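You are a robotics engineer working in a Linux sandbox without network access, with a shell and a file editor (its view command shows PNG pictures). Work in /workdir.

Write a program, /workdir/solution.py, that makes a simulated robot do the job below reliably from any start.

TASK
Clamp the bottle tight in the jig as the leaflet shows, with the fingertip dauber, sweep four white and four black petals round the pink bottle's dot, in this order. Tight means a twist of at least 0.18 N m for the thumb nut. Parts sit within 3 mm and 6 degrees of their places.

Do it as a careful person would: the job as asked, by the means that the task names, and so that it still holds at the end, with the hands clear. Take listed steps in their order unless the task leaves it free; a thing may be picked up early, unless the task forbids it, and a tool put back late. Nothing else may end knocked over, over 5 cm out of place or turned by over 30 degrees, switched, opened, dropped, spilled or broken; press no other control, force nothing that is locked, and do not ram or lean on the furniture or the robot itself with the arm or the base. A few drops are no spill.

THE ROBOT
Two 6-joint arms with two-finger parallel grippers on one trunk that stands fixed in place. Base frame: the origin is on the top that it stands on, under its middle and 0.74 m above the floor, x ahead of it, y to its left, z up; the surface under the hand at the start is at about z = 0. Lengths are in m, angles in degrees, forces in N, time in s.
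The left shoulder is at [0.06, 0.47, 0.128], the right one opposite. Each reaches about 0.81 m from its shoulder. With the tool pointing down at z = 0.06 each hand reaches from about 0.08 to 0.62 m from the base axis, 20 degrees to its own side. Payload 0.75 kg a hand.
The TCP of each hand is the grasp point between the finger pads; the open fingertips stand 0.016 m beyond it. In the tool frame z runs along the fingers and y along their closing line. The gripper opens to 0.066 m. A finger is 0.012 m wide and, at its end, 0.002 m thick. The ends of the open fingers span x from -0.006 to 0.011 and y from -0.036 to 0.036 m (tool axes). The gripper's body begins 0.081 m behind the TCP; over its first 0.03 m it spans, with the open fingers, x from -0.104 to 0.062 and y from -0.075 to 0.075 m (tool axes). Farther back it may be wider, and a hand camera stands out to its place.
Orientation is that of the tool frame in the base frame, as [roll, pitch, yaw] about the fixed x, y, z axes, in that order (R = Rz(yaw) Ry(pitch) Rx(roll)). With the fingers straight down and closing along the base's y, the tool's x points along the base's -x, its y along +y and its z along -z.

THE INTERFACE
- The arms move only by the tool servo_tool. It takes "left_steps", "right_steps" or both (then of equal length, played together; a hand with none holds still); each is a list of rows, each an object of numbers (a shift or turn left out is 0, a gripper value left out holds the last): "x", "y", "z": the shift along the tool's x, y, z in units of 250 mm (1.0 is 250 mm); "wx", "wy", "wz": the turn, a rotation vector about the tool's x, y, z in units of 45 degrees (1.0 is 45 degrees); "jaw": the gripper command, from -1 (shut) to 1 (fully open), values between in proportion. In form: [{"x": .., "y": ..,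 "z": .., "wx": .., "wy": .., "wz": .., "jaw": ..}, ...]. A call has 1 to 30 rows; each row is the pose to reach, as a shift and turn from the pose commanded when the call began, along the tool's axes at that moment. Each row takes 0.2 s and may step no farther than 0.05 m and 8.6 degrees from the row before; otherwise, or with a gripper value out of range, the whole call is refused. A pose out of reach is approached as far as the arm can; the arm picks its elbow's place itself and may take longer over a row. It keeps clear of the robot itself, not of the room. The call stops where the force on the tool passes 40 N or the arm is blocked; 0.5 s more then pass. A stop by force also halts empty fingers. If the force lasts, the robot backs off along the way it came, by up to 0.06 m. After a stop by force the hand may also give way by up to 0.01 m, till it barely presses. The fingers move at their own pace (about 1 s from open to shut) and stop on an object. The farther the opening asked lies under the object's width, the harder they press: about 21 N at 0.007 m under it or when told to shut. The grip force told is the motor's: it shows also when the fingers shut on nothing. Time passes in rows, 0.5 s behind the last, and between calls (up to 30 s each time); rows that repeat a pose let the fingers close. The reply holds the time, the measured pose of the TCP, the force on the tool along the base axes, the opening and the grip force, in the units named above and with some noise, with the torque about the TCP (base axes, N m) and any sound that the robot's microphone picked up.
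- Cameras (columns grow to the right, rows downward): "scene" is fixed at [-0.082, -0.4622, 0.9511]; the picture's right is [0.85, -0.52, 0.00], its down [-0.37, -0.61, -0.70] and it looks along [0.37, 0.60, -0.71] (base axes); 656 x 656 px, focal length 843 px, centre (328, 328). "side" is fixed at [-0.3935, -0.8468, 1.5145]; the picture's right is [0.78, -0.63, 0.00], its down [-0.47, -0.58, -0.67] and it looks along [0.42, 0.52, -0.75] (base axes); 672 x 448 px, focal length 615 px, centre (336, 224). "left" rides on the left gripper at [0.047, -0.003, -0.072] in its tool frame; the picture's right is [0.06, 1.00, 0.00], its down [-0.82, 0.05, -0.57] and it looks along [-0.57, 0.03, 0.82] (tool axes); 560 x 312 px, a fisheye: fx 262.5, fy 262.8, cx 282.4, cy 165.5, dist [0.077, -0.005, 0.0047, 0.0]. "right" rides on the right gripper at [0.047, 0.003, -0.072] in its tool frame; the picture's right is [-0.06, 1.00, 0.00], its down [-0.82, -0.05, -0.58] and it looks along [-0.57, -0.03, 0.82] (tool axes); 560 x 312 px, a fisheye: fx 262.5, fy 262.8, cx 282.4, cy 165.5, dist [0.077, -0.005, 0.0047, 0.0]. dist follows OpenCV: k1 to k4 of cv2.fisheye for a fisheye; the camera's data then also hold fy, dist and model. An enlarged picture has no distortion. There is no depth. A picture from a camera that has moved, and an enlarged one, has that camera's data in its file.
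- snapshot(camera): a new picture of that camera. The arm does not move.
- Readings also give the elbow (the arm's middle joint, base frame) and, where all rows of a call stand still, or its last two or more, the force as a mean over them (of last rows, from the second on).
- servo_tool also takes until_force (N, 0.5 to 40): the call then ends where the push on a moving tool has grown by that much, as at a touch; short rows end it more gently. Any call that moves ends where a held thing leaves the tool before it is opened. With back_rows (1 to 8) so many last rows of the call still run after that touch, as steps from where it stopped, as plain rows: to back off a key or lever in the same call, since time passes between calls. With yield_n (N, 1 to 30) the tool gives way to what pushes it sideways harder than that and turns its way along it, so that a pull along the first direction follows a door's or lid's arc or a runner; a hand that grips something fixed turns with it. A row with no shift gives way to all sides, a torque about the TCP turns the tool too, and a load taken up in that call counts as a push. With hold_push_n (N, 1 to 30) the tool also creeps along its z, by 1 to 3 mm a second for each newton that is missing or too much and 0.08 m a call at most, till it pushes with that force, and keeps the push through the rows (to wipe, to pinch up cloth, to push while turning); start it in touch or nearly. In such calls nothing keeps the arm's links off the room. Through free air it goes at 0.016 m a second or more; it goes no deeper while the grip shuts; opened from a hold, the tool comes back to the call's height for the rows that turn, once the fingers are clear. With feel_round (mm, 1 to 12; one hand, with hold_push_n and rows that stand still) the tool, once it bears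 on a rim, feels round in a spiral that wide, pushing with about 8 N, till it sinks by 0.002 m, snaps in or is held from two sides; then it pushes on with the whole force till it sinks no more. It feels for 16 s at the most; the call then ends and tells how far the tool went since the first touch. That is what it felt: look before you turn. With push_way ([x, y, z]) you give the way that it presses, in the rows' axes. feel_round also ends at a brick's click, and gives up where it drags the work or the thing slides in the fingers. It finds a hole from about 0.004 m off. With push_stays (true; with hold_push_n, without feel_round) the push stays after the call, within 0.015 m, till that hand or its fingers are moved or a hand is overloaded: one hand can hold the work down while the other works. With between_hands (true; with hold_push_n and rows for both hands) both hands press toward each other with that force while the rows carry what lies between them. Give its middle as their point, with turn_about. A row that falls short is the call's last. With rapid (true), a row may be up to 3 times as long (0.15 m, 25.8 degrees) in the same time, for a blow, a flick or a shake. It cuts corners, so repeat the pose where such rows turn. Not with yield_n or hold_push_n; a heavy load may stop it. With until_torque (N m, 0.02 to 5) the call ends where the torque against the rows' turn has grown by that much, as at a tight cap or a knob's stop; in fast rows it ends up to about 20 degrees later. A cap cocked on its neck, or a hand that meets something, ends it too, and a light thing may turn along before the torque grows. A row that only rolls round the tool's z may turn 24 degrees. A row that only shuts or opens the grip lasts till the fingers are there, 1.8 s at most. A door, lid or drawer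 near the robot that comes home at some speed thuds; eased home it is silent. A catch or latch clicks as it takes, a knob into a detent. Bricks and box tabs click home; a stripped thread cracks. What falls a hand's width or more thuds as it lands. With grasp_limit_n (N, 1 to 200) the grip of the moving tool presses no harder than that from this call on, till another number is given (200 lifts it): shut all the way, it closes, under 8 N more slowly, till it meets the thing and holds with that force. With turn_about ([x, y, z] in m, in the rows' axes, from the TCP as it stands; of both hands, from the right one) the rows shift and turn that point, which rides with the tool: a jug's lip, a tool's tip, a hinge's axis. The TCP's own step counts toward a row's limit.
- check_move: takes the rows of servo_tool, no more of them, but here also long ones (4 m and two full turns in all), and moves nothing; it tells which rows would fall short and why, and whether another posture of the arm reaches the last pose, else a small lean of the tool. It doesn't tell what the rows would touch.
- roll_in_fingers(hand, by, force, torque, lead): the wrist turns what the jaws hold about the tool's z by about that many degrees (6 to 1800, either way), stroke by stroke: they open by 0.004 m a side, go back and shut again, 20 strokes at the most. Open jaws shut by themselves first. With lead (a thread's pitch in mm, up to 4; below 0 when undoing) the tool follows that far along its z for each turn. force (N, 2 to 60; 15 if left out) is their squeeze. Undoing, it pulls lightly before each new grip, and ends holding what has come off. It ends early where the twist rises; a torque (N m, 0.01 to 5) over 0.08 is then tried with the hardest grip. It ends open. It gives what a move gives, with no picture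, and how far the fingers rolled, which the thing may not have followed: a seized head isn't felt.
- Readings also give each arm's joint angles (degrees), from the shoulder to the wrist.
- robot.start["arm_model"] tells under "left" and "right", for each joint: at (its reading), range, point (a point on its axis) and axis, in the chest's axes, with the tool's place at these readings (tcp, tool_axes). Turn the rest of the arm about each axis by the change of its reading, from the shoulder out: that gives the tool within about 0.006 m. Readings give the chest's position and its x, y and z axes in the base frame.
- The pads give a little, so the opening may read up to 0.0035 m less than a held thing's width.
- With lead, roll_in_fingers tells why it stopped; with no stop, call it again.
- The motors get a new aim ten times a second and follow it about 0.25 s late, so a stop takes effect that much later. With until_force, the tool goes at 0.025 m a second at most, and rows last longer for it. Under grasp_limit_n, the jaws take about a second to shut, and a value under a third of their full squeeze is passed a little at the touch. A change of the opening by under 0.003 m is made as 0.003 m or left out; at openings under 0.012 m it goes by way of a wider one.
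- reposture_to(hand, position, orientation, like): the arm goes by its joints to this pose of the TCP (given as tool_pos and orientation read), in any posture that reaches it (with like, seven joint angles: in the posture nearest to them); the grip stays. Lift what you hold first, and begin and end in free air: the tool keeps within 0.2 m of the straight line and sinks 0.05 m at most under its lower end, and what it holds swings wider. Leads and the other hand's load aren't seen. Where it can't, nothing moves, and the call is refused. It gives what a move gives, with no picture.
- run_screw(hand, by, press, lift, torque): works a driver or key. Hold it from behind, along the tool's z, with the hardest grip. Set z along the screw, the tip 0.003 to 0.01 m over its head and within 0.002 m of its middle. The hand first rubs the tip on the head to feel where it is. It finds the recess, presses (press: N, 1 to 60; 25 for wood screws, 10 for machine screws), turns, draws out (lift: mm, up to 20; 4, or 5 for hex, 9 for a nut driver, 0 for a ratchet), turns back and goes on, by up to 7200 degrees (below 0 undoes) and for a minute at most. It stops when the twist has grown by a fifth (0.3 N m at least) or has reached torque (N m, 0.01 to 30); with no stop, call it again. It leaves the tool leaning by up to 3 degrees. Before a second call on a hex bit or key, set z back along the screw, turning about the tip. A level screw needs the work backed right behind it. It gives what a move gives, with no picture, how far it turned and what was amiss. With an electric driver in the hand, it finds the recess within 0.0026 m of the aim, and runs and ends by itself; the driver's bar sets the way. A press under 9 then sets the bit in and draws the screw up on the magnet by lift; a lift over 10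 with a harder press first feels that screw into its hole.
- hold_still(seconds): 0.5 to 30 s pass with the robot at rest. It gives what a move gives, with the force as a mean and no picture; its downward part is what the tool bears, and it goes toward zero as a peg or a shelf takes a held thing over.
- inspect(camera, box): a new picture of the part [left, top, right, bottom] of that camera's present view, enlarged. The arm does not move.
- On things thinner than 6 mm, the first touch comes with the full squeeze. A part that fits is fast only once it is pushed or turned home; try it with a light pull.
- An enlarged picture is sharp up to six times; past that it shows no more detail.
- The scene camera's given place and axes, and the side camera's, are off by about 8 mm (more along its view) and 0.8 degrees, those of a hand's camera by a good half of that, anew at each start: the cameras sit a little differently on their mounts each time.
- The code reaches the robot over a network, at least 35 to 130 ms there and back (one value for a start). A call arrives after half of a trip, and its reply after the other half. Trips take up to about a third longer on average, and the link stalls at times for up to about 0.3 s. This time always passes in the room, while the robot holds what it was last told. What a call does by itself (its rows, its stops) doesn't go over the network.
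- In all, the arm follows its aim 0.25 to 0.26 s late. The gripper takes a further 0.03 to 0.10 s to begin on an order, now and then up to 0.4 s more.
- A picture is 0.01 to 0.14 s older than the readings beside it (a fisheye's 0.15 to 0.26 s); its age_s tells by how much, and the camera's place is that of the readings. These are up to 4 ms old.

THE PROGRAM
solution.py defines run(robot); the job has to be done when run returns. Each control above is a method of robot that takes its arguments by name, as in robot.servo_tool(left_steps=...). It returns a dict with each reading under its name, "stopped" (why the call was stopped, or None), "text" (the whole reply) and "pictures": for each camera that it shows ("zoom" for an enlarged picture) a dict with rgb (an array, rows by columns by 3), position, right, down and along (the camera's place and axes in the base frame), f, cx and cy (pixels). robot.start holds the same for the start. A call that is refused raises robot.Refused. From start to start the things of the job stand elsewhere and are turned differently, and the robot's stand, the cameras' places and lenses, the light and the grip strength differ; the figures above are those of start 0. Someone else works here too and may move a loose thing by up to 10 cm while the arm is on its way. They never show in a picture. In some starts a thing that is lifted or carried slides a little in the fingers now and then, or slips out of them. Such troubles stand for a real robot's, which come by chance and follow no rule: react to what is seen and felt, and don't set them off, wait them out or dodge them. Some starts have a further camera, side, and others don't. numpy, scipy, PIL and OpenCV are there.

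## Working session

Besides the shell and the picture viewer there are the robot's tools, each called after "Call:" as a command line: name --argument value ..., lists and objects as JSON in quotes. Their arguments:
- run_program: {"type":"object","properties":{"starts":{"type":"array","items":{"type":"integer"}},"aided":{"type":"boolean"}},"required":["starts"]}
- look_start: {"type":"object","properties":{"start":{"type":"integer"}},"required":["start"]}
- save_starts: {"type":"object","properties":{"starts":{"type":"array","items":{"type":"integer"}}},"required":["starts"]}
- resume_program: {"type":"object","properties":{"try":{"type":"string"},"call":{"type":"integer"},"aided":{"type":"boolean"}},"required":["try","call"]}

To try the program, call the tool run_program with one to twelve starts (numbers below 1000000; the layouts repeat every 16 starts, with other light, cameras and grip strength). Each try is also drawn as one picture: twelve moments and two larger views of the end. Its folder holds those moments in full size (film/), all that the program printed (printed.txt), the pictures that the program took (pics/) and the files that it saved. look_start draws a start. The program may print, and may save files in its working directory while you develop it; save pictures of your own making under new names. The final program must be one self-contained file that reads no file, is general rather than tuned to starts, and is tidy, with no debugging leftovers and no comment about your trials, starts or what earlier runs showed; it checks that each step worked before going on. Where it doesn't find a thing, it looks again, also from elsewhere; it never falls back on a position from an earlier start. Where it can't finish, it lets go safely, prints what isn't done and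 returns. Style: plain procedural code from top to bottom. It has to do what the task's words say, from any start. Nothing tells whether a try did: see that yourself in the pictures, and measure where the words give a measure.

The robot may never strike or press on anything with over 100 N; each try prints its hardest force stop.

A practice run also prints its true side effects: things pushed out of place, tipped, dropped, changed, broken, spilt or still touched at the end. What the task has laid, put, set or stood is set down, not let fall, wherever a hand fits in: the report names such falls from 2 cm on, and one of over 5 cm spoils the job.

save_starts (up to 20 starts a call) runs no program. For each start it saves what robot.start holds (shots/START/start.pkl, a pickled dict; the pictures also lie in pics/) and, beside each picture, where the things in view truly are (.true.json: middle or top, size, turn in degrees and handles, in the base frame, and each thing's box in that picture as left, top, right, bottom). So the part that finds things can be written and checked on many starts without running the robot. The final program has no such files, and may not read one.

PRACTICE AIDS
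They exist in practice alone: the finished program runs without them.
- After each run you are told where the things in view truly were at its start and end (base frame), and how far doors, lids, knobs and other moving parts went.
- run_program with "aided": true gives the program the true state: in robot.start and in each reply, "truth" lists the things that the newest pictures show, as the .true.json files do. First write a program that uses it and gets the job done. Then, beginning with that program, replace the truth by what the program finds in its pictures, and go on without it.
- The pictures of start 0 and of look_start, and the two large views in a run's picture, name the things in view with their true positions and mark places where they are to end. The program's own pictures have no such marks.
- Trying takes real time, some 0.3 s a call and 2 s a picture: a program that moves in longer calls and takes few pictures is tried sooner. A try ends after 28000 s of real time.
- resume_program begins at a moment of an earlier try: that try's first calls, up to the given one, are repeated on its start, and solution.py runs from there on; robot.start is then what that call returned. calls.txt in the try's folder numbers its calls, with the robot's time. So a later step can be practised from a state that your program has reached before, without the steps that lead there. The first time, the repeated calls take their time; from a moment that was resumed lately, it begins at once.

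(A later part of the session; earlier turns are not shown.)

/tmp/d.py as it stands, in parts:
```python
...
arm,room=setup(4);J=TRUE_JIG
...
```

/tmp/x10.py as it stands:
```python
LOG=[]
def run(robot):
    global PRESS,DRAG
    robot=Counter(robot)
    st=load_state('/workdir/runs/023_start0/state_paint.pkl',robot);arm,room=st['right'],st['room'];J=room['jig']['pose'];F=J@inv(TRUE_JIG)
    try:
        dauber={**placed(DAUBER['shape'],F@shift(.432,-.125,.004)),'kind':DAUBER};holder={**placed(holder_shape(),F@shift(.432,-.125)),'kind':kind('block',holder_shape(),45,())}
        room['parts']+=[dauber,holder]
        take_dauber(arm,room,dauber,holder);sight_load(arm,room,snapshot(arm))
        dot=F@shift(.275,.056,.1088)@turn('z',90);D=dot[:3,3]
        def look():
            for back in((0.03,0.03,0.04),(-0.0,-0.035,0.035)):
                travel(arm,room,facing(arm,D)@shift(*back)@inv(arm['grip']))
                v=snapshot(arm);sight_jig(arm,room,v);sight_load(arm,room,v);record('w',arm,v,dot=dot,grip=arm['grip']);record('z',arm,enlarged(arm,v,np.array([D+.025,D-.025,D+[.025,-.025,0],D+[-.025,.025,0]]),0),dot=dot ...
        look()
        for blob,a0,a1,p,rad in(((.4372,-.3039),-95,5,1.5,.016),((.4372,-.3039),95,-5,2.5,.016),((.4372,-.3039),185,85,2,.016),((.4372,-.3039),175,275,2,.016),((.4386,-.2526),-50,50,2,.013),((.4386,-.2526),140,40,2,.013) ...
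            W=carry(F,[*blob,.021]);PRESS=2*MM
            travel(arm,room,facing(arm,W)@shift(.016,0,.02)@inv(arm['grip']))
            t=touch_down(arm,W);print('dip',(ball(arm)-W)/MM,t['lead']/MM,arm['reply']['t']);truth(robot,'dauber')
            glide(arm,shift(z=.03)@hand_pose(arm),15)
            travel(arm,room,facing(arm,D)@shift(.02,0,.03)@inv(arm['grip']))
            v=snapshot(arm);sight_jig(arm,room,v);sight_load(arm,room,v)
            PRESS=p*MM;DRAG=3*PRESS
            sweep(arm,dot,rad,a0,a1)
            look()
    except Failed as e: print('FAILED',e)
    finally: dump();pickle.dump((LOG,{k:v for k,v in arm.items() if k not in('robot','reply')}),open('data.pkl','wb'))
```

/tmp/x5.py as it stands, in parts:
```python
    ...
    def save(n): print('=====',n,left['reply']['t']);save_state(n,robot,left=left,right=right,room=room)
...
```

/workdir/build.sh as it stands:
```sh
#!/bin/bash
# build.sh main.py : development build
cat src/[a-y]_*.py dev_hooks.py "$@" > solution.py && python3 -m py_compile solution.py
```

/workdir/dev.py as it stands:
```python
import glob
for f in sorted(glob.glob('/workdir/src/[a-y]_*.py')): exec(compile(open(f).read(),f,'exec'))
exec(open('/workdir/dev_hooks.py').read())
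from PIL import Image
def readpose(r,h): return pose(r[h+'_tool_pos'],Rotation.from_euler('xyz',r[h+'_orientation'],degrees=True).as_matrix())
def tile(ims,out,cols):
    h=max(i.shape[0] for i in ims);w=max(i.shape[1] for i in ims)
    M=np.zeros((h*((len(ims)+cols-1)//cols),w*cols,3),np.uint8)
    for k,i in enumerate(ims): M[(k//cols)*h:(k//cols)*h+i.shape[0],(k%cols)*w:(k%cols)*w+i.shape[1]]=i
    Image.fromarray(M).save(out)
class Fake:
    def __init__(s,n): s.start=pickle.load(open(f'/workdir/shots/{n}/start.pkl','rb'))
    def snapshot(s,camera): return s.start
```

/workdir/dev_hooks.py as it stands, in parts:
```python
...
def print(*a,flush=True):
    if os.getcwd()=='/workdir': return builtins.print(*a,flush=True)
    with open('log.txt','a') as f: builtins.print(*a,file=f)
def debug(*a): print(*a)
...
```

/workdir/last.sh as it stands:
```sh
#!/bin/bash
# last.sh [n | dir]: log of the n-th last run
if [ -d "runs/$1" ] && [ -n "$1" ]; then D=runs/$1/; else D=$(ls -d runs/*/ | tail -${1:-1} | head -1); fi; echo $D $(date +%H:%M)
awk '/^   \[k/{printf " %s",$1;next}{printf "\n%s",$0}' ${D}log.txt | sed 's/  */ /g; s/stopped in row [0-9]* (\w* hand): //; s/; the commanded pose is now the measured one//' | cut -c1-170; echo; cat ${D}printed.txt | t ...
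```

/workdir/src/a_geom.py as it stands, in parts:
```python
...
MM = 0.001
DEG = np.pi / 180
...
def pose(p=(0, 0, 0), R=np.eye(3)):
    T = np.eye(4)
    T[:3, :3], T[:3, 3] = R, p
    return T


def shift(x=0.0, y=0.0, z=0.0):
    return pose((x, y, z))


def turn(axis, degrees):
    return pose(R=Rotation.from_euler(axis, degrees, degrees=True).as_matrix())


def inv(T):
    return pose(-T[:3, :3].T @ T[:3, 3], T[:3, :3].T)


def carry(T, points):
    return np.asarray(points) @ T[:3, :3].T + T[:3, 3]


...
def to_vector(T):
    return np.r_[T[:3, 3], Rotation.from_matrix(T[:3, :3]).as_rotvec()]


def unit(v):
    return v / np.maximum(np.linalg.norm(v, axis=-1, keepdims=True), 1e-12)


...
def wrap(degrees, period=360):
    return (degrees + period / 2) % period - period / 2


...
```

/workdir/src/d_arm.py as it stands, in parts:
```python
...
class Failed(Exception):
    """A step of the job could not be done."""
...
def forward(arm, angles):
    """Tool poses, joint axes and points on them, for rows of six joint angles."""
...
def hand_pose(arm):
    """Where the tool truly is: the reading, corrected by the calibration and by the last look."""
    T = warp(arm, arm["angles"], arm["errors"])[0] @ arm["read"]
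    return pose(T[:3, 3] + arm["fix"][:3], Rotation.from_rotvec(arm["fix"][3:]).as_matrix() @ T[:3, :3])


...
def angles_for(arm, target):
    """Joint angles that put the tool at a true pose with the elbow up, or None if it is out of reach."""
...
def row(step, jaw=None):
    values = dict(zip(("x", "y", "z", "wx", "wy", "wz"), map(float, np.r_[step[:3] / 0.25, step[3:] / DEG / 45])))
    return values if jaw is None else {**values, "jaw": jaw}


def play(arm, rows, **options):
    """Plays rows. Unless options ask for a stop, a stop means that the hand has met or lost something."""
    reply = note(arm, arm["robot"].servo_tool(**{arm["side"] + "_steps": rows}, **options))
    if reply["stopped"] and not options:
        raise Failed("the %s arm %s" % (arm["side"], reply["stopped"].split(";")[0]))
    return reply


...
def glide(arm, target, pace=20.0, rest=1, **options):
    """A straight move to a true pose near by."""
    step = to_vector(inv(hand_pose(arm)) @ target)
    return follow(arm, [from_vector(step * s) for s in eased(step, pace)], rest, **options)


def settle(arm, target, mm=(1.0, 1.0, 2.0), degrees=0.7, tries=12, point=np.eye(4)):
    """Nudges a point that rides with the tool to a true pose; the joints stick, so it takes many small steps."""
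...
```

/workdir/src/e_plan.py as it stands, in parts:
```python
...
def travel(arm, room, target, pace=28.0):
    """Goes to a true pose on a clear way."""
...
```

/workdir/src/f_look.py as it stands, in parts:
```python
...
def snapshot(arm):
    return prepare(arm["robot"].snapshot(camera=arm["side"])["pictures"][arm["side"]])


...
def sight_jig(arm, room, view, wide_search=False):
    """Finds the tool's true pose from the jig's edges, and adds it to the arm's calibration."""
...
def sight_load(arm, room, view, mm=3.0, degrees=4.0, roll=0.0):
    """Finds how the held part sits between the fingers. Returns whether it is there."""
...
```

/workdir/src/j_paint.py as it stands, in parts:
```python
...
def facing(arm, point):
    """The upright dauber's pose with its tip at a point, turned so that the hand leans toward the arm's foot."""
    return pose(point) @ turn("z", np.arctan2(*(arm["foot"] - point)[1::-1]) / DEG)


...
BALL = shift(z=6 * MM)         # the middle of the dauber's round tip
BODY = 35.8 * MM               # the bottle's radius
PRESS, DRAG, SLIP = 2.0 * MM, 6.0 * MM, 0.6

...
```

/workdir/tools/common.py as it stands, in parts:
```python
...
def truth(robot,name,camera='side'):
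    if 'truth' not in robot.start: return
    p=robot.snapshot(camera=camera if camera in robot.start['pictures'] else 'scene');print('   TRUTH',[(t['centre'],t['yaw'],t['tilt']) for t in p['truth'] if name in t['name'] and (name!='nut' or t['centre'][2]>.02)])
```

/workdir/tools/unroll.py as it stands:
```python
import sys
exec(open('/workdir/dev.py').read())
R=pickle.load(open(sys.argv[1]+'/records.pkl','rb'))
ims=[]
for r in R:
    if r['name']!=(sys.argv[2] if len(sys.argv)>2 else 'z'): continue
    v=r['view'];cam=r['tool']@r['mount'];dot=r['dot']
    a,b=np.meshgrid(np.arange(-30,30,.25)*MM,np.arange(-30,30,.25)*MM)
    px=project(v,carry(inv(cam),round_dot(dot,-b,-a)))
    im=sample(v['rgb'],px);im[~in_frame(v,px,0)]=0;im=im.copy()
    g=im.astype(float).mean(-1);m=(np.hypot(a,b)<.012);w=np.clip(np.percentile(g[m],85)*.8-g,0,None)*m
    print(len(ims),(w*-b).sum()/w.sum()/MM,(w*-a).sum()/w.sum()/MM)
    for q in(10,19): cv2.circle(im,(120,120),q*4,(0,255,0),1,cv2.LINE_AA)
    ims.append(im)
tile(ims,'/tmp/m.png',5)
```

View /tmp/m.png

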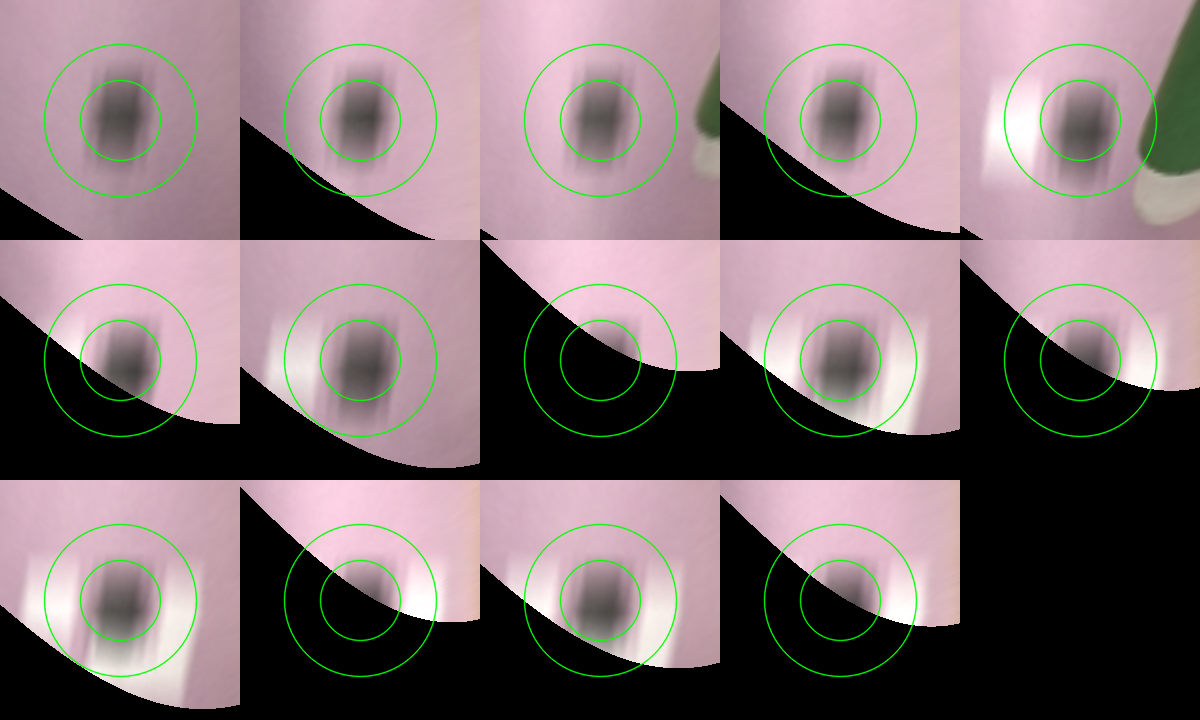

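```bash
cd /workdir; python3 - <<'E'
s=open('src/j_paint.py').read()
s=s[:s.index("PRESS, DRAG, SLIP")]+'''PRESS, FRICTION = 1.3, 0.9     # of the tip on the bottle, in N, and its coefficient
GIVE = np.array([0.7, 3.7, 1.3]) * MM      # how far the arm gives for each newton: outward, sideways and upward


def ball(arm):
    return (hand_pose(arm) @ arm["grip"] @ BALL)[:3, 3]


def round_dot(dot, along, across, above=0.0):
    """Points over the bottle's side, from their distances along its surface from the dot."""
    angle = np.asarray(across) / BODY
    return carry(dot, np.stack([along + 0 * angle, (BODY + above) * np.sin(angle), (BODY + above) * np.cos(angle) - BODY], -1))


def creep(arm, touch, point, tilt=0.35):
    """Sends the tip's command to a point while the hand tilts a little, so that the wrist always moves outward.

    The joints then keep sliding the same way and their friction stays the same, so that a light
    touch shows in the force. Returns the upward force.
    """
    aim, held = touch["aim"], inv(arm["grip"] @ BALL)
    inward = unit((arm["foot"] - aim[:3, 3]) * [1, 1, 0])
    tilt = tilt * DEG + max((point - aim[:3, 3]) @ inward, 0) / 0.18
    touch["aim"] = pose(point, Rotation.from_rotvec(tilt * np.cross(inward, [0, 0, 1])).as_matrix() @ aim[:3, :3])
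    angles = [angles_for(arm, T @ held) for T in (aim, touch["aim"])]
    if angles[0] is None or angles[1] is None:
        raise Failed("the dauber's way is out of reach")
    before, after = forward(arm, np.array(angles))[0]
    play(arm, [row(to_vector(inv(before) @ after))])
    LOG.append(dict(aim=touch["aim"], ball=ball(arm), read=arm["read"], q=arm["angles"], f=arm["force"], tag=touch.get("tag")))
    return arm["force"][2]


def touch_down(arm, point, force, air=False):
    """Brings the tip's middle down onto a point, give or take a little in height, until it presses with this force."""
    above = facing(arm, point) @ shift(0.008, 0, 0.016) @ turn("y", 8)
    settle(arm, above, (3, 3, 2), 1.5, point=arm["grip"] @ BALL)
    touch = {"aim": hand_pose(arm) @ arm["grip"] @ BALL, "tag": "air"}
    for _ in range(2):
        creep(arm, touch, touch["aim"][:3, 3] - 0.005 * above[:3, 0] - [0, 0, 0.002], 0.7)
    touch["tag"] = "down"
    free, felt = [], []
    while len(felt) < 10 and len(free) < 30:
        miss = point - ball(arm)
        step = (0.0 if felt else 0.5) * miss * [1, 1, 0] - [0, 0, np.clip(-0.25 * miss[2], 1 * MM, 3 * MM)]
        reading = creep(arm, touch, touch["aim"][:3, 3] + step)
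        if ball(arm)[2] - point[2] > 2.5 * MM and not felt:
            free.append(reading)
            touch["lead"] = touch["aim"][:3, 3] - ball(arm)
        else:
            touch["free"] = np.mean(free[-5:])
            felt.append(reading - touch["free"])
            if (len(felt) > 1 and np.mean(felt[-2:]) > 0.7 * force) or (air and ball(arm)[2] - point[2] < 0.5 * MM):
                debug("touch", np.array(free) - touch["free"], np.array(felt), (ball(arm) - point) / MM)
                touch["force"] = np.mean(felt[-2:])
                return touch
    raise Failed("the dauber's tip meets nothing")


def sweep(arm, dot, radius, start, end, air=False):
    """Sweeps one petal, an arc round the dot. The arm is soft sideways: its command must run ahead by what it gives."""
    def arc(angle):
        place = radius * np.cos(angle * DEG), radius * np.sin(angle * DEG)
        point = round_dot(dot, *place, 6 * MM)
        return point, unit(point - round_dot(dot, *place))

    touch = touch_down(arm, arc(start)[0], PRESS, air)
    axes = facing(arm, arc(start)[0])[:3, :3]
    give = axes @ np.diag(GIVE) @ axes.T
    stride, force, angle = np.sign(end - start) * 1.7 * MM / radius / DEG, touch["force"], start
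    extra = np.array([0, 0, (touch["aim"][:3, 3] - touch["lead"] - arc(start)[0])[2] + GIVE[2] * force])
    touch["tag"] = "stroke"
    for _ in range(40):
        if (end - angle) / stride < 0.3:
            break
        point, normal = arc(angle + stride)
        way = arc(angle + 1.6 * stride)[0] - ball(arm)
        way = unit(way - (way @ normal) * normal)
        push = 0 * way if air else PRESS * (FRICTION * way - normal)
        felt = creep(arm, touch, point + touch["lead"] + give @ push + extra) - touch["free"]
        miss = point - ball(arm)
        extra += 0.4 * (miss - (miss @ normal) * normal) * [1, 1, 0]
        if not air: extra[2] += 0.3 * GIVE[2] * np.clip(felt + push[2], -1.5, 1.5)
        local = carry(inv(dot), ball(arm))
        across = BODY * np.arctan2(local[1], local[2] + BODY)
        angle += wrap(np.arctan2(across, local[0]) / DEG - angle)
        LOG[-1].update(point=point, normal=normal, dot=dot, lead=touch["lead"], felt=felt, air=air)
        debug("  r %.1f a %.0f F %.1f h %.1f" % (np.hypot(local[0], across) / MM, angle, felt, -miss @ normal / MM), "extra", extra @ axes / MM, "lead", (touch["aim"][:3, 3] - ball(arm) - touch["lead"]) @ axes / MM)
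    glide(arm, shift(z=0.03) @ hand_pose(arm), 15)
'''
open('src/j_paint.py','w').write(s)
s=open('/tmp/x10.py').read()
a=s.index("        look()\n        for blob");b=s.index("    except Failed")
s=s[:a]+'''        look()
        W,B=(.4372,-.3039),(.4386,-.2526)
        for a0,a1 in((-5,95),(185,85)):
            travel(arm,room,facing(arm,D)@shift(.02,0,.03)@inv(arm['grip']))
            sweep(arm,shift(z=.008)@dot,.016,a0,a1,True)
        for blob,a0,a1,rad in((W,-5,95,.016),(W,185,85,.016),(W,5,-95,.016),(W,175,275,.016),(B,-50,50,.013),(B,140,40,.013)):
            W=carry(F,[*blob,.021])
            travel(arm,room,facing(arm,W)@shift(.008,0,.02)@inv(arm['grip']))
            t=touch_down(arm,W,2.5);print('dip',(ball(arm)-W)/MM,t['lead']/MM,arm['reply']['t']);truth(robot,'dauber')
            glide(arm,shift(z=.03)@hand_pose(arm),15)
            travel(arm,room,facing(arm,D)@shift(.02,0,.03)@inv(arm['grip']))
            v=snapshot(arm);sight_jig(arm,room,v);sight_load(arm,room,v)
            sweep(arm,dot,rad,a0,a1)
            look()
'''+s[b:]
s=s.replace("for back in((0.03,0.03,0.04),(-0.0,-0.035,0.035)):","for back in((0.035,0.0,0.03),):")
open('/tmp/x10.py','w').write(s)
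E
./build.sh tools/common.py /tmp/x10.py
```

```text
(no output)
```

Call:
resume_program --try "023_start0" --call 612 --aided true

```text
start 0: the program ran to its end; ended at 1447 s after 468 calls; force stops 0; side effects: none; picture: runs/029_start0/film.png
truly, at the start (base frame, m): bottle saddle middle [0.499, 0.213, 0.023], turned 6.0 degrees; end stop middle [0.43, 0.485, 0.043], turned -90.0 degrees; bottle saddle middle [0.304, 0.399, 0.023], turned 152.0 degrees; end stop middle [0.43, 0.385, 0.043], turned -90.0 degrees; neck rest middle [0.177, 0.31, 0.037], turned -140.0 degrees; clamp bar middle [0.203, 0.471, 0.007], turned 158.0 degrees; pink bottle middle [0.43, 0.1, 0.04], turned 0.0 degrees; thumb nut middle [0.361, 0.246, 0.009], turned -58.0 degrees; thumb nut middle [0.463, 0.581, 0.009], turned -14.0 degrees; fingertip dauber middle [0.432, -0.125, 0.05], turned -90.0 degrees; drying rack middle [0.28, -0.285, 0.014], turned -90.0 degrees; resin palette middle [0.445, -0.273, 0.008], turned 82.0 degrees; drying rack leaflet middle [0.624, -0.335, 0.133], turned -90.0 degrees
truly, at the end (base frame, m): bottle saddle middle [0.275, 0.005, 0.029], turned 90.0 degrees; end stop middle [0.275, -0.045, 0.045], turned -90.0 degrees; bottle saddle middle [0.275, 0.095, 0.029], turned 90.0 degrees; end stop middle [0.275, 0.264, 0.045], turned -90.0 degrees; neck rest middle [0.274, 0.2, 0.055], turned -91.0 degrees; clamp bar middle [0.276, 0.2, 0.099], turned 90.0 degrees; pink bottle middle [0.275, 0.112, 0.073], turned 0.0 degrees; thumb nut middle [0.239, 0.2, 0.115], turned -119.0 degrees; thumb nut middle [0.311, 0.2, 0.115], turned 12.0 degrees; fingertip dauber middle [0.262, 0.024, 0.177], turned -68.0 degrees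; drying rack middle [0.28, -0.285, 0.014], turned -90.0 degrees; jig leaflet middle [0.629, 0.128, 0.133], turned -89.0 degrees; resin palette middle [0.448, -0.272, 0.008], turned 83.0 degrees
```

```bash
cd /workdir; ./last.sh | tail -n +12 | grep -v "^jig match" | cut -c1-150; python3 tools/unroll.py $(ls -d runs/* | tail -1) w
```

```text
touch [-0.36 -0.56 -0.66 -0.66 2.24] [-2.26 -1.26] [ 0.35 -0.32 0.09]
 r 14.5 a -3 F -1.8 h -2.7 extra [-0.37 -0.64 -1.54] lead [-0.92 -1.63 1.13]
 r 15.1 a -2 F -0.5 h -2.8 extra [-0.47 -1.33 -1.54] lead [-0.59 -2.43 1.21]
 r 15.5 a 1 F -2.2 h -2.6 extra [-0.5 -1.73 -1.54] lead [-0.52 -2.4 1. ]
 r 15.4 a 7 F -0.6 h -2.2 extra [-0.71 -1.86 -1.54] lead [-0.98 -2.16 0.66]
 r 16.9 a 15 F -1.8 h -2.5 extra [-0.52 -1.52 -1.54] lead [-0.12 -1.25 0.99]
 r 15.8 a 18 F -0.3 h -2.2 extra [-0.35 -1.82 -1.54] lead [ 0.04 -2.61 0.51]
 r 15.2 a 22 F -0.9 h -2.4 extra [-0.4 -2.24 -1.54] lead [-0.32 -3.26 0.61]
 r 15.7 a 27 F -0.5 h -2.4 extra [-0.41 -2.39 -1.54] lead [-0.23 -3.07 0.76]
 r 16.4 a 33 F 0.0 h -3.2 extra [-0.27 -2.29 -1.54] lead [ 0.24 -2.86 1.63]
 r 16.6 a 38 F -1.6 h -3.1 extra [-0.07 -2.12 -1.54] lead [ 0.55 -2.67 1.46]
 r 17.0 a 42 F -0.9 h -2.9 extra [ 0.28 -1.85 -1.54] lead [ 1.15 -2.26 1.36]
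 r 15.6 a 48 F -1.4 h -2.7 extra [ 0.23 -2.02 -1.54] lead [ 0.5 -3.08 0.87]
 r 15.1 a 55 F -0.7 h -2.9 extra [ 0.11 -2.38 -1.54] lead [ 0.32 -3.88 0.9 ]
 r 15.9 a 63 F -1.4 h -2.4 extra [-0.1 -2.39 -1.54] lead [-0.06 -3.26 0.75]
 r 16.1 a 70 F -1.8 h -1.8 extra [-0.21 -2.36 -1.54] lead [-0.12 -2.98 0.18]
 r 16.4 a 75 F -1.8 h -1.5 extra [-0.08 -2.16 -1.54] lead [ 0.36 -2.44 -0.04]
 r 17.6 a 78 F -2.0 h -2.2 extra [ 0.11 -1.48 -1.54] lead [ 0.75 -1.31 1.1 ]
 r 17.5 a 82 F -1.7 h -1.9 extra [ 0.19 -0.83 -1.54] lead [ 0.61 -0.61 0.83]
 r 17.3 a 87 F -2.4 h -1.1 extra [ 0.17 -0.26 -1.54] lead [0.31 0.17 0.06]
 r 17.7 a 87 F -1.4 h -2.0 extra [ 0.48 0.61 -1.54] lead [1.27 1.12 1.05]
 r 15.1 a 91 F -2.6 h -2.3 extra [ 0.84 0.39 -1.54] lead [ 1.75 -0.83 0.09]
 r 15.1 a 98 F -2.0 h -2.0 extra [ 0.98 0.07 -1.54] lead [ 1.51 -1.19 -0.14]
touch [-2.34 -1.64 -2.14 0.36 3.46 0.36 -2.04] [-0.34 -1.94] [ 0.7 -0.37 0.34]
 r 15.4 a 181 F -2.0 h -0.9 extra [ 0.31 -0.12 -0.85] lead [ 0.77 -0.3 0.09]
 r 15.6 a 178 F -2.1 h -1.2 extra [ 0.59 -0.4 -0.85] lead [ 1.04 -0.88 0.28]
 r 16.1 a 174 F -1.4 h -0.6 extra [ 0.65 -0.67 -0.85] lead [ 0.75 -1.1 -0.31]
 r 15.6 a 167 F -1.3 h -0.5 extra [ 0.78 -0.53 -0.85] lead [ 1. -0.37 -0.38]
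 r 16.2 a 160 F -1.8 h -1.0 extra [ 0.71 -0.51 -0.85] lead [ 0.66 -0.61 0.2 ]
 r 16.2 a 149 F -1.6 h -0.4 extra [ 0.63 0.14 -0.85] lead [ 0.54 1.05 -0.14]
 r 15.8 a 141 F -1.3 h -1.1 extra [ 0.75 0.33 -0.85] lead [1.05 0.35 0.28]
 r 15.8 a 136 F -1.6 h -1.8 extra [ 0.75 0.15 -0.85] lead [ 0.99 -0.63 0.76]
 r 16.9 a 130 F -1.5 h -1.2 extra [ 0.48 0.41 -0.85] lead [0.22 0.42 0.56]
 r 16.0 a 127 F -2.3 h -0.9 extra [ 0.27 0.02 -0.85] lead [ 0.09 -0.86 -0.26]
 r 15.5 a 122 F -2.4 h -0.5 extra [ 0.41 -0.16 -0.85] lead [ 0.7 -0.63 -0.58]
 r 15.5 a 115 F -2.6 h -1.1 extra [ 0.6 -0.25 -0.85] lead [ 1.06 -0.79 0.05]
 r 15.6 a 108 F -1.8 h -1.7 extra [ 0.81 -0.3 -0.85] lead [ 1.39 -1.01 0.53]
 r 16.5 a 100 F -2.5 h -0.6 extra [ 0.92 0.02 -0.85] lead [1.2 0.26 0.01]
 r 15.8 a 93 F -1.8 h -1.1 extra [ 1.05 -0.03 -0.85] lead [ 1.42 -0.53 0.01]
 r 15.7 a 84 F -2.1 h -1.2 extra [ 1.31 -0.07 -0.85] lead [ 1.91 -0.6 0.07]
touch [ 0. -0.1 -0.1 -0.3 0. -0.2 0.6] [ 0.1 0.8 -0.5 0.5 0.5 1.8 3.8] [ 1.4 0.17 -2.14]
dip [ 1.4 0.17 -2.14] [ 2.95 1.93 -3.09] 1094.2
 TRUTH [([0.437, -0.305, 0.061], -110.0, 2)]
load match 0.96 of 138 [ 0.06 0.44 0.07 0.62 -0.14 -0. ] [k007]
touch [ 0.48 1.48 -0.92 -1.02] [-1.62 -1.73 -1.82 -0.62 1.28 -0.62 0.98 1.68] [ 0.76 0.62 -0.96]
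 r 16.8 a -8 F 1.8 h -0.9 extra [ 0.69 -0.99 -3.15] lead [ 2.15 -6.14 -4.17]
 r 16.8 a -8 F 0.9 h -0.7 extra [ 1.26 -1.67 -3.31] lead [ 2.57 -6.34 -4.05]
 r 16.6 a -7 F 1.7 h -0.8 extra [ 1.7 -2.2 -3.15] lead [ 2.83 -6.64 -4.18]
 r 16.0 a -4 F 0.8 h -0.9 extra [ 1.84 -2.6 -3.36] lead [ 2.49 -6.89 -3.92]
 r 16.1 a -3 F 1.9 h -1.0 extra [ 2.1 -3.16 -3.14] lead [ 2.81 -7.93 -4.13]
 r 15.4 a -0 F 1.2 h -1.1 extra [ 2.07 -3.69 -3.2 ] lead [ 2.38 -8.29 -3.8 ]
 r 15.1 a 3 F 0.8 h -1.0 extra [ 1.93 -4.2 -3.42] lead [ 1.94 -8.99 -4. ]
 r 14.9 a 5 F 1.6 h -1.0 extra [ 1.78 -4.86 -3.35] lead [ 1.75 -9.83 -4.27]
 r 15.2 a 4 F 1.2 h -1.2 extra [ 1.87 -5.69 -3.43] lead [ 2.16 -10.91 -4.15]
 r 15.1 a 7 F 1.7 h -1.0 extra [ 1.77 -6.24 -3.32] lead [ 1.85 -10.93 -4.37]
 r 15.6 a 7 F 1.7 h -1.2 extra [ 2.03 -6.97 -3.22] lead [ 2.66 -11.83 -4.2 ]
 r 16.0 a 9 F 2.6 h -1.1 extra [ 2.32 -7.46 -2.76] lead [ 3.11 -11.71 -4.15]
 r 15.9 a 14 F 0.4 h -0.9 extra [ 2.37 -7.62 -3.17] lead [ 2.9 -11.04 -3.76]
 r 18.3 a 33 F 0.9 h -1.5 extra [ 1.66 -5.67 -3.4 ] lead [ 1.1 -5.73 -2.75]
 r 18.2 a 42 F 1.3 h -1.2 extra [ 1.76 -4.7 -3.42] lead [ 2.75 -1.75 -3.39]
 r 17.1 a 49 F 1.3 h -1.3 extra [ 1.78 -4.2 -3.43] lead [ 2.66 -1.26 -3.45]
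 r 17.3 a 56 F -0.2 h -0.9 extra [ 1.77 -3.65 -4.01] lead [ 2.55 -0.97 -3.84]
 r 17.5 a 62 F 0.8 h -1.4 extra [ 1.79 -3.04 -4.19] lead [ 2.67 0.36 -3.8 ]
 r 17.8 a 68 F 1.7 h -1.6 extra [ 1.85 -2.31 -3.99] lead [ 2.78 1.93 -3.53]
 r 18.1 a 75 F 0.4 h -1.7 extra [ 1.58 -1.48 -4.25] lead [ 1.94 3.57 -2.83]
 r 18.4 a 81 F -1.6 h -1.8 extra [ 1.39 -0.52 -4.84] lead [ 1.77 5.31 -2.75]
 r 18.3 a 83 F 0.6 h -1.8 extra [ 1.61 0.51 -4.95] lead [ 2.5 6.77 -3.27]
 r 18.2 a 84 F 0.5 h -1.9 extra [ 1.85 1.52 -5.1 ] lead [ 2.78 7.75 -3.37]
 r 18.0 a 88 F -0.8 h -1.6 extra [ 1.77 2.34 -5.68] lead [ 2.17 8.42 -3.84]
 r 18.0 a 91 F 0.7 h -1.7 extra [ 1.81 3.23 -5.75] lead [ 2.37 9.43 -4.32]
 r 18.0 a 93 F -0.7 h -1.8 extra [ 1.82 4.13 -6.33] lead [ 2.35 10.38 -4.25]
load match 0.97 of 139 [-0.03 0.06 0.04 0.09 0.15 0. ] [k008]
way with 1 vias; gaps [20. 20. 20.]
touch [ 1.72 0.22 -0.28 0.82 -0.38 -0.38] [-0.08 0.02 0.42 2.62 2.22] [ 1.23 0.35 -0.2 ]
dip [ 1.23 0.35 -0.2 ] [ 3.76 0.91 -2.91] 1162.8
 TRUTH [([0.437, -0.305, 0.061], -110.0, 2)]
load match 0.96 of 137 [ 0.11 0.04 -1.64 0.04 -0.3 0. ] [k009]
touch [ 0.72 -0.68 3.92 -0.18 0.02 -0.18 0.12 0.22] [0.52 0.02 1.92] [ 0.35 -0.02 -0.15]
 r 16.0 a 171 F -0.4 h -1.0 extra [-0.33 1.01 0.88] lead [-0.5 -1.42 0.79]
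 r 16.1 a 166 F 0.1 h -1.1 extra [-0.33 0.77 0.37] lead [-0.15 -3.39 0.09]
 r 16.0 a 156 F -0.1 h -1.5 extra [-0.35 1.34 -0.21] lead [-0.27 -1.61 0.18]
 r 15.8 a 148 F 3.3 h -1.4 extra [-0.24 1.45 0.37] lead [-0.07 -1.93 -0.74]
 r 15.4 a 148 F 1.5 h -1.4 extra [-0.11 0.8 0.37] lead [ 0.08 -3.51 -0.72]
 r 15.4 a 145 F 0.3 h -1.5 extra [ 0.04 0.38 -0.11] lead [ 0.34 -3.61 -0.52]
 r 15.4 a 142 F 1.0 h -1.4 extra [ 0.19 -0.14 -0.32] lead [ 0.43 -4.18 -1.15]
 r 16.9 a 134 F 0.1 h -1.4 extra [-0.07 0.25 -0.88] lead [-0.45 -2.38 -0.68]
 r 15.6 a 129 F 0.8 h -1.3 extra [ 0.02 0.06 -1.1 ] lead [-0.32 -2.26 -1.62]
 r 15.2 a 125 F 2.5 h -1.4 extra [ 0.21 -0.3 -0.71] lead [ 0.25 -3.56 -2.19]
 r 14.9 a 122 F 0.8 h -1.4 extra [ 0.37 -0.88 -1. ] lead [ 0.46 -4.5 -2.05]
 r 15.0 a 119 F 1.6 h -1.4 extra [ 0.53 -1.37 -0.98] lead [ 0.64 -4.85 -2.33]
 r 14.7 a 116 F 2.1 h -1.1 extra [ 0.69 -1.99 -0.75] lead [ 0.71 -5.44 -2.62]
 r 17.0 a 104 F 0.4 h -1.5 extra [ 0.91 -1.25 -1.19] lead [ 1.1 -2.8 -0.73]
 r 17.1 a 94 F 1.1 h -1.4 extra [ 1.08 -0.66 -1.17] lead [ 0.62 0.6 -0.72]
 r 16.6 a 88 F 1.2 h -1.6 extra [ 1.03 -0.4 -1.08] lead [ 0.25 1.12 -0.72]
 r 16.2 a 81 F 0.6 h -1.4 extra [ 1.11 -0.3 -1.22] lead [ 0.52 0.96 -1.06]
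load match 0.98 of 138 [ 0.46 -0.07 -0.14 -0.09 -0.54 0. ] [k010]
touch [ 1.1 -0.2 -0.6 1.1 0.2 -0.5] [0. 0.1 0.2 0.7 1.5 2.2] [ 2.42 0.51 -2.09]
dip [ 2.42 0.51 -2.09] [ 1.7 0.2 -3.75] 1217.8
 TRUTH [([0.438, -0.305, 0.061], -111.0, 2)]
load match 0.97 of 138 [ 0.14 0.01 0.01 0.02 -0.3 -0. ] [k011]
touch [-0.3 0.5 -0.2] [ 0.4 -0.2 0. 0. 0.5 1.2 1. ] [ 1.74 0.71 -0.72]
 r 17.2 a -3 F 2.6 h -0.9 extra [ 0.55 -0.12 -2.32] lead [ 1.43 4. -3.57]
 r 16.9 a -6 F 2.0 h -0.8 extra [ 0.78 0.38 -2.08] lead [ 1.21 5.14 -3.33]
 r 16.2 a -14 F 2.3 h -0.7 extra [ 0.9 0.19 -1.72] lead [ 1.13 3.85 -3.17]
 r 17.0 a -19 F 0.7 h -0.3 extra [ 1.28 0.26 -2.02] lead [ 1.86 4.03 -3.24]
 r 16.2 a -37 F -0.4 h -1.0 extra [ 1.24 -1.11 -2.6 ] lead [ 1.4 0.24 -2.32]
 r 16.2 a -39 F 2.1 h -0.9 extra [ 1.45 -0.68 -2.37] lead [ 2.06 2.81 -3.95]
 r 16.2 a -42 F 2.2 h -0.5 extra [ 1.61 -0.41 -2.09] lead [ 2.22 2.65 -3.99]
 r 16.4 a -47 F 1.2 h -0.7 extra [ 1.8 -0.44 -2.21] lead [ 2.45 2.09 -3.26]
 r 15.7 a -57 F 1.3 h -0.8 extra [ 1.51 -0.7 -2.26] lead [ 1.56 0.99 -3.19]
 r 15.9 a -61 F 0.7 h -0.7 extra [ 1.66 -0.45 -2.56] lead [ 2.35 2. -3.71]
 r 16.2 a -70 F 1.0 h -0.9 extra [ 1.4 -0.81 -2.73] lead [ 1.53 0.42 -3.38]
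 r 16.5 a -81 F 0.9 h -1.0 extra [ 1.11 -1.25 -2.88] lead [ 1.34 -0.98 -3.12]
 r 16.1 a -87 F 0.6 h -0.7 extra [ 1.07 -1.3 -3.08] lead [ 1.82 -1.82 -3.68]
 r 16.1 a -94 F 0.4 h -1.0 extra [ 1.04 -1.34 -3.37] lead [ 1.78 -1.58 -3.61]
load match 0.98 of 138 [ 0.04 -0.01 0.01 -0.01 -0.1 -0. ] [k012]
way with 0 vias; gaps [20. 20.]
touch [ 2.1 0.2 0.1 0.7 -0.6 -0.1 -0.1] [-0.5 0. 0.2 -0.2 1. 3.2] [ 1.2 0.22 -2.18]
dip [ 1.2 0.22 -2.18] [ 3.04 -0.23 -1.78] 1271.2
 TRUTH [([0.438, -0.305, 0.061], -110.0, 1)]
load match 0.97 of 138 [-0. 0.02 0.02 0.03 0.06 0. ] [k013]
touch [-0.24 1.56 0.16 1.06 -0.84 0.66 -1.04] [-0.54 -0.94 0.36 -0.84 -0.74 -0.54 -0.14 1.86 1.86] [ 0.36 1.46 -1.25]
 r 13.8 a 179 F 1.2 h -1.4 extra [ 0.7 0.58 -3.74] lead [ 1.81 5.73 -3.96]
 r 14.9 a 182 F 1.1 h -1.5 extra [ 0.93 1.15 -3.85] lead [ 1.4 6.14 -4.03]
 r 15.0 a 182 F 1.2 h -1.6 extra [ 0.94 1.96 -3.93] lead [ 0.81 7.28 -4.14]
 r 14.8 a 184 F 1.6 h -1.4 extra [ 1.15 2.58 -3.86] lead [ 1.28 7.55 -4.38]
 r 15.2 a 188 F 0.7 h -1.3 extra [ 1.25 3.04 -4.14] lead [ 1.25 7.71 -4.4 ]
 r 15.5 a 190 F 2.3 h -1.3 extra [ 1.15 3.53 -3.81] lead [ 0.71 7.97 -4.87]
 r 15.3 a 194 F 1.5 h -1.5 extra [ 1.18 3.95 -3.8 ] lead [ 0.81 8. -4.33]
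 r 15.3 a 197 F 1.3 h -1.4 extra [ 1.16 4.44 -3.88] lead [ 0.73 8.51 -4.52]
 r 16.4 a 205 F -0.5 h -1.2 extra [ 1.24 4.12 -4.47] lead [ 0.94 6.79 -4.49]
 r 19.7 a 215 F 1.7 h -1.2 extra [ 0.82 2.56 -4.4 ] lead [-0.53 1.65 -4.44]
 r 18.7 a 222 F 0.3 h -1.0 extra [ 0.52 1.47 -4.78] lead [-0.68 -2.85 -4.38]
 r 16.9 a 229 F 1.8 h -0.9 extra [ 0.58 1.07 -4.58] lead [-0.1 -2.3 -5.19]
 r 16.4 a 237 F 1.2 h -1.1 extra [ 0.78 0.85 -4.66] lead [ 0.24 -0.96 -5.08]
 r 16.0 a 242 F 1.7 h -0.9 extra [ 0.58 0.86 -4.55] lead [-0.53 -0.75 -5.66]
 r 16.2 a 249 F 0.8 h -0.7 extra [ 0.76 0.78 -4.79] lead [ 0.26 -0.79 -5.54]
 r 17.2 a 255 F 0.8 h -0.9 extra [ 0.8 0.31 -5. ] lead [ 0.06 -2.73 -5.11]
 r 17.2 a 262 F 0.6 h -0.9 extra [ 0.97 -0.18 -5.2 ] lead [ 0.55 -4.97 -4.95]
 r 17.5 a 265 F 0.8 h -0.9 extra [ 0.91 -0.85 -5.28] lead [ 0.24 -6.35 -4.93]
 r 17.7 a 269 F 0.3 h -1.3 extra [ 0.93 -1.61 -5.54] lead [ 0.4 -7.45 -4.46]
 r 17.9 a 274 F -0.4 h -1.2 extra [ 1.18 -2.38 -6.04] lead [ 1.09 -8.53 -4.59]
load match 0.98 of 141 [ 0.73 0.1 0.09 0.14 -0.97 -0. ] [k014]
way with 1 vias; gaps [20. 20. 20.]
touch [-0.96 1.84 0.34 -0.76 -1.16 -0.26] [ 0.84 1.64 -0.16 -0.56 1.34 0.84 1.84 3.94] [ 0.26 0.73 -0.95]
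dip [ 0.26 0.73 -0.95] [ 1.3 2.53 -4.78] 1337.8
 TRUTH [([0.438, -0.253, 0.059], -105.0, 1)]
load match 0.97 of 139 [-0.09 -0.06 -2.49 -0.08 -0.28 -0. ] [k015]
touch [-0.32 -0.22 -0.82 0.18 -1.12 1.88 -0.72 0.38 -0.92 -0.62] [-0.62 -0.22 0.28 -0.12 -1.42 -0.42 0.28 2.28] [ 0.05 1.04 -1.01]
 r 14.6 a -46 F 1.8 h -1.0 extra [ 0.51 -0.56 -3.08] lead [ 1.34 -6.43 -3.23]
 r 14.6 a -45 F 1.4 h -0.8 extra [ 0.98 -1.48 -2.93] lead [ 1.88 -7.8 -3.05]
 r 14.5 a -44 F 0.8 h -0.7 extra [ 1.4 -2.34 -3.02] lead [ 2.27 -8.53 -3.06]
 r 13.9 a -43 F 0.7 h -1.1 extra [ 1.6 -3.12 -3.16] lead [ 2.06 -9.11 -2.83]
 r 13.9 a -43 F 0.9 h -1.1 extra [ 1.79 -3.94 -3.22] lead [ 2.14 -10.11 -3.03]
 r 13.7 a -41 F 1.6 h -1.1 extra [ 1.92 -4.61 -3.01] lead [ 2.2 -10.56 -3.18]
 r 13.2 a -39 F 1.2 h -1.0 extra [ 1.93 -5.1 -2.96] lead [ 1.98 -10.77 -3.12]
 r 13.2 a -38 F 1.1 h -1.1 extra [ 1.92 -5.83 -2.96] lead [ 1.86 -11.83 -2.97]
 r 13.3 a -36 F 0.6 h -1.0 extra [ 1.97 -6.39 -3.15] lead [ 2.03 -12.14 -3.11]
 r 12.5 a -31 F 1.5 h -1.1 extra [ 1.75 -6.58 -3. ] lead [ 1.43 -11.73 -3.48]
 r 13.2 a -26 F 1.0 h -0.8 extra [ 1.85 -6.88 -3.07] lead [ 1.88 -12.11 -3.59]
 r 13.2 a -7 F 0.8 h -1.3 extra [ 1.67 -5.64 -3.21] lead [ 1.52 -8.39 -3.66]
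 r 13.9 a 4 F 1.7 h -1.2 extra [ 1.82 -5.13 -3.07] lead [ 2.43 -8.2 -3.72]
 r 13.6 a 10 F -0.0 h -0.9 extra [ 2.13 -5.14 -3.61] lead [ 3.19 -7.75 -3.99]
 r 13.6 a 12 F 0.8 h -1.0 extra [ 2.65 -5.45 -3.86] lead [ 4.06 -8.35 -4.59]
 r 13.2 a 18 F 1.6 h -1.1 extra [ 2.81 -5.53 -3.79] lead [ 3.69 -7.97 -4.65]
 r 15.0 a 32 F 0.3 h -1.2 extra [ 2.72 -4.38 -4.25] lead [ 3.2 -5.02 -4.06]
 r 15.7 a 48 F 0.9 h -1.3 extra [ 2.36 -2.97 -4.44] lead [ 2.67 0.17 -3.87]
 r 15.0 a 58 F 0.8 h -1.2 extra [ 2.16 -2.06 -4.6 ] lead [ 2.61 2.37 -4.12]
load match 0.96 of 140 [ 0.15 0.13 0.1 0.16 -0.29 -0. ] [k016]
way with 1 vias; gaps [20. 20. 20.]
touch [ 0.14 0.64 -1.06 1.44 -0.56 -0.46] [-0.56 -1.06 -0.76 0.84 -1.46 0.84 0.54 1.74 0.74 2.84] [ 2.76 0.43 -3.84]
dip [ 2.76 0.43 -3.84] [ 3.19 1.18 -3.35] 1411.4
 TRUTH [([0.441, -0.254, 0.059], -105.0, 1)]
load match 0.96 of 139 [ 0.02 -0.07 -0.13 -0.1 -0.06 -0. ] [k017]
touch [ 0.66 -0.24 0.16 0.36 -0.24 0.16 -0.24 -0.04] [-0.64 1.96 -1.04 0.46 0.66 1.66] [ 1.1 0.29 -1.06]
 r 12.5 a 127 F 1.1 h -1.3 extra [ 0.38 0.34 -1.32] lead [ 0.88 -2.47 -1.79]
 r 12.4 a 117 F 2.2 h -1.4 extra [ 0.69 0.35 -1.06] lead [ 0.9 -2.51 -1.99]
 r 12.1 a 107 F 2.9 h -1.3 extra [ 1.1 0.19 -0.52] lead [ 1.34 -2.54 -2. ]
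 r 13.1 a 98 F 0.7 h -1.1 extra [ 1.26 0.32 -0.83] lead [ 1.06 -1.78 -1.28]
 r 13.3 a 89 F 1.7 h -1.2 extra [ 1.34 0.5 -0.65] lead [ 0.74 0.28 -1.17]
 r 13.3 a 79 F 2.1 h -0.9 extra [ 1.5 0.65 -0.28] lead [ 0.93 1.62 -1.21]
 r 12.9 a 73 F 0.7 h -1.1 extra [ 1.4 0.59 -0.43] lead [ 0.47 1.78 -0.68]
 r 13.3 a 66 F 0.3 h -1.0 extra [ 1.33 0.73 -0.75] lead [ 0.41 2.09 -0.79]
 r 13.5 a 60 F 1.1 h -1.3 extra [ 1.24 0.95 -0.73] lead [ 0.39 3.49 -0.67]
 r 13.2 a 53 F -0.3 h -1.4 extra [ 1.2 1.07 -1.25] lead [ 0.46 4. -0.6 ]
 r 13.3 a 48 F -0.2 h -1.2 extra [ 1.03 1.26 -1.75] lead [ 0.12 4.43 -1.26]
 r 14.0 a 40 F 1.4 h -1.3 extra [ 1.25 1.6 -1.62] lead [ 0.95 5.25 -1.64]
load match 0.96 of 139 [ 0.63 -0.06 0.03 -0.06 -0.74 -0. ] [k018]

0 4.0373693537954845 0.04315665328164526
1 nan nan
2 nan nan
3 8.0 -2.375
4 nan nan
5 nan nan
6 -5.706521739130437 10.489130434782608/workdir/tools/unroll.py:12: RuntimeWarning: invalid value encountered in scalar divide
  print(len(ims),(w*-b).sum()/w.sum()/MM,(w*-a).sum()/w.sum()/MM)
```

View /tmp/m.png

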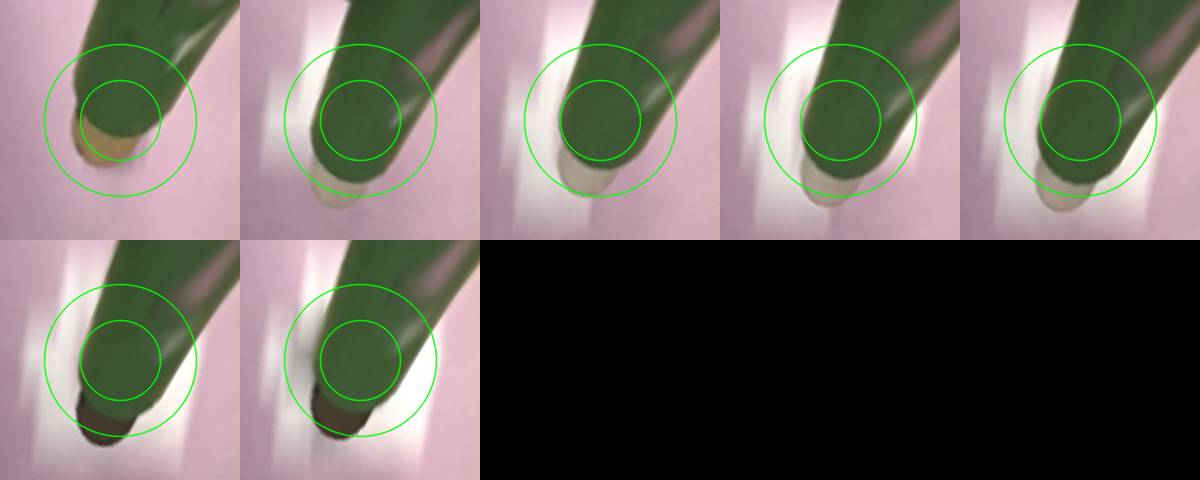

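```bash
cd /workdir; ls runs/029_start0/film; ls runs/029_start0/pics | tail -12; python3 - <<'E'
from PIL import Image
import glob
f=sorted(glob.glob('/workdir/runs/029_start0/pics/*_zoom.png'),key=lambda s:int(s.split('/')[-1].split('_')[0]))
g=sorted(glob.glob('/workdir/runs/029_start0/pics/*_scene.png'),key=lambda s:int(s.split('/')[-1].split('_')[0]))
M=Image.new('RGB',(1260,840))
for k,x in enumerate(f[-3:]): M.paste(Image.open(x).resize((420,420)),(420*k,0))
for k,x in enumerate(g[-3:]): M.paste(Image.open(x).crop((320,370,420,470)).resize((420,420),Image.BICUBIC),(420*k,420))
M.save('/tmp/m.png')
E
```

```text
00_986s.png
01_1038s.png
02_1093s.png
03_1094s.png
04_1152s.png
05_1163s.png
06_1218s.png
07_1271s.png
08_1338s.png
09_1409s.png
10_1411s.png
11_1447s.png
930_right.json
930_right.png
931_zoom.json
931_zoom.png
950_scene.json
950_scene.png
953_right.json
953_right.png
997_right.json
997_right.png
998_zoom.json
998_zoom.png
```

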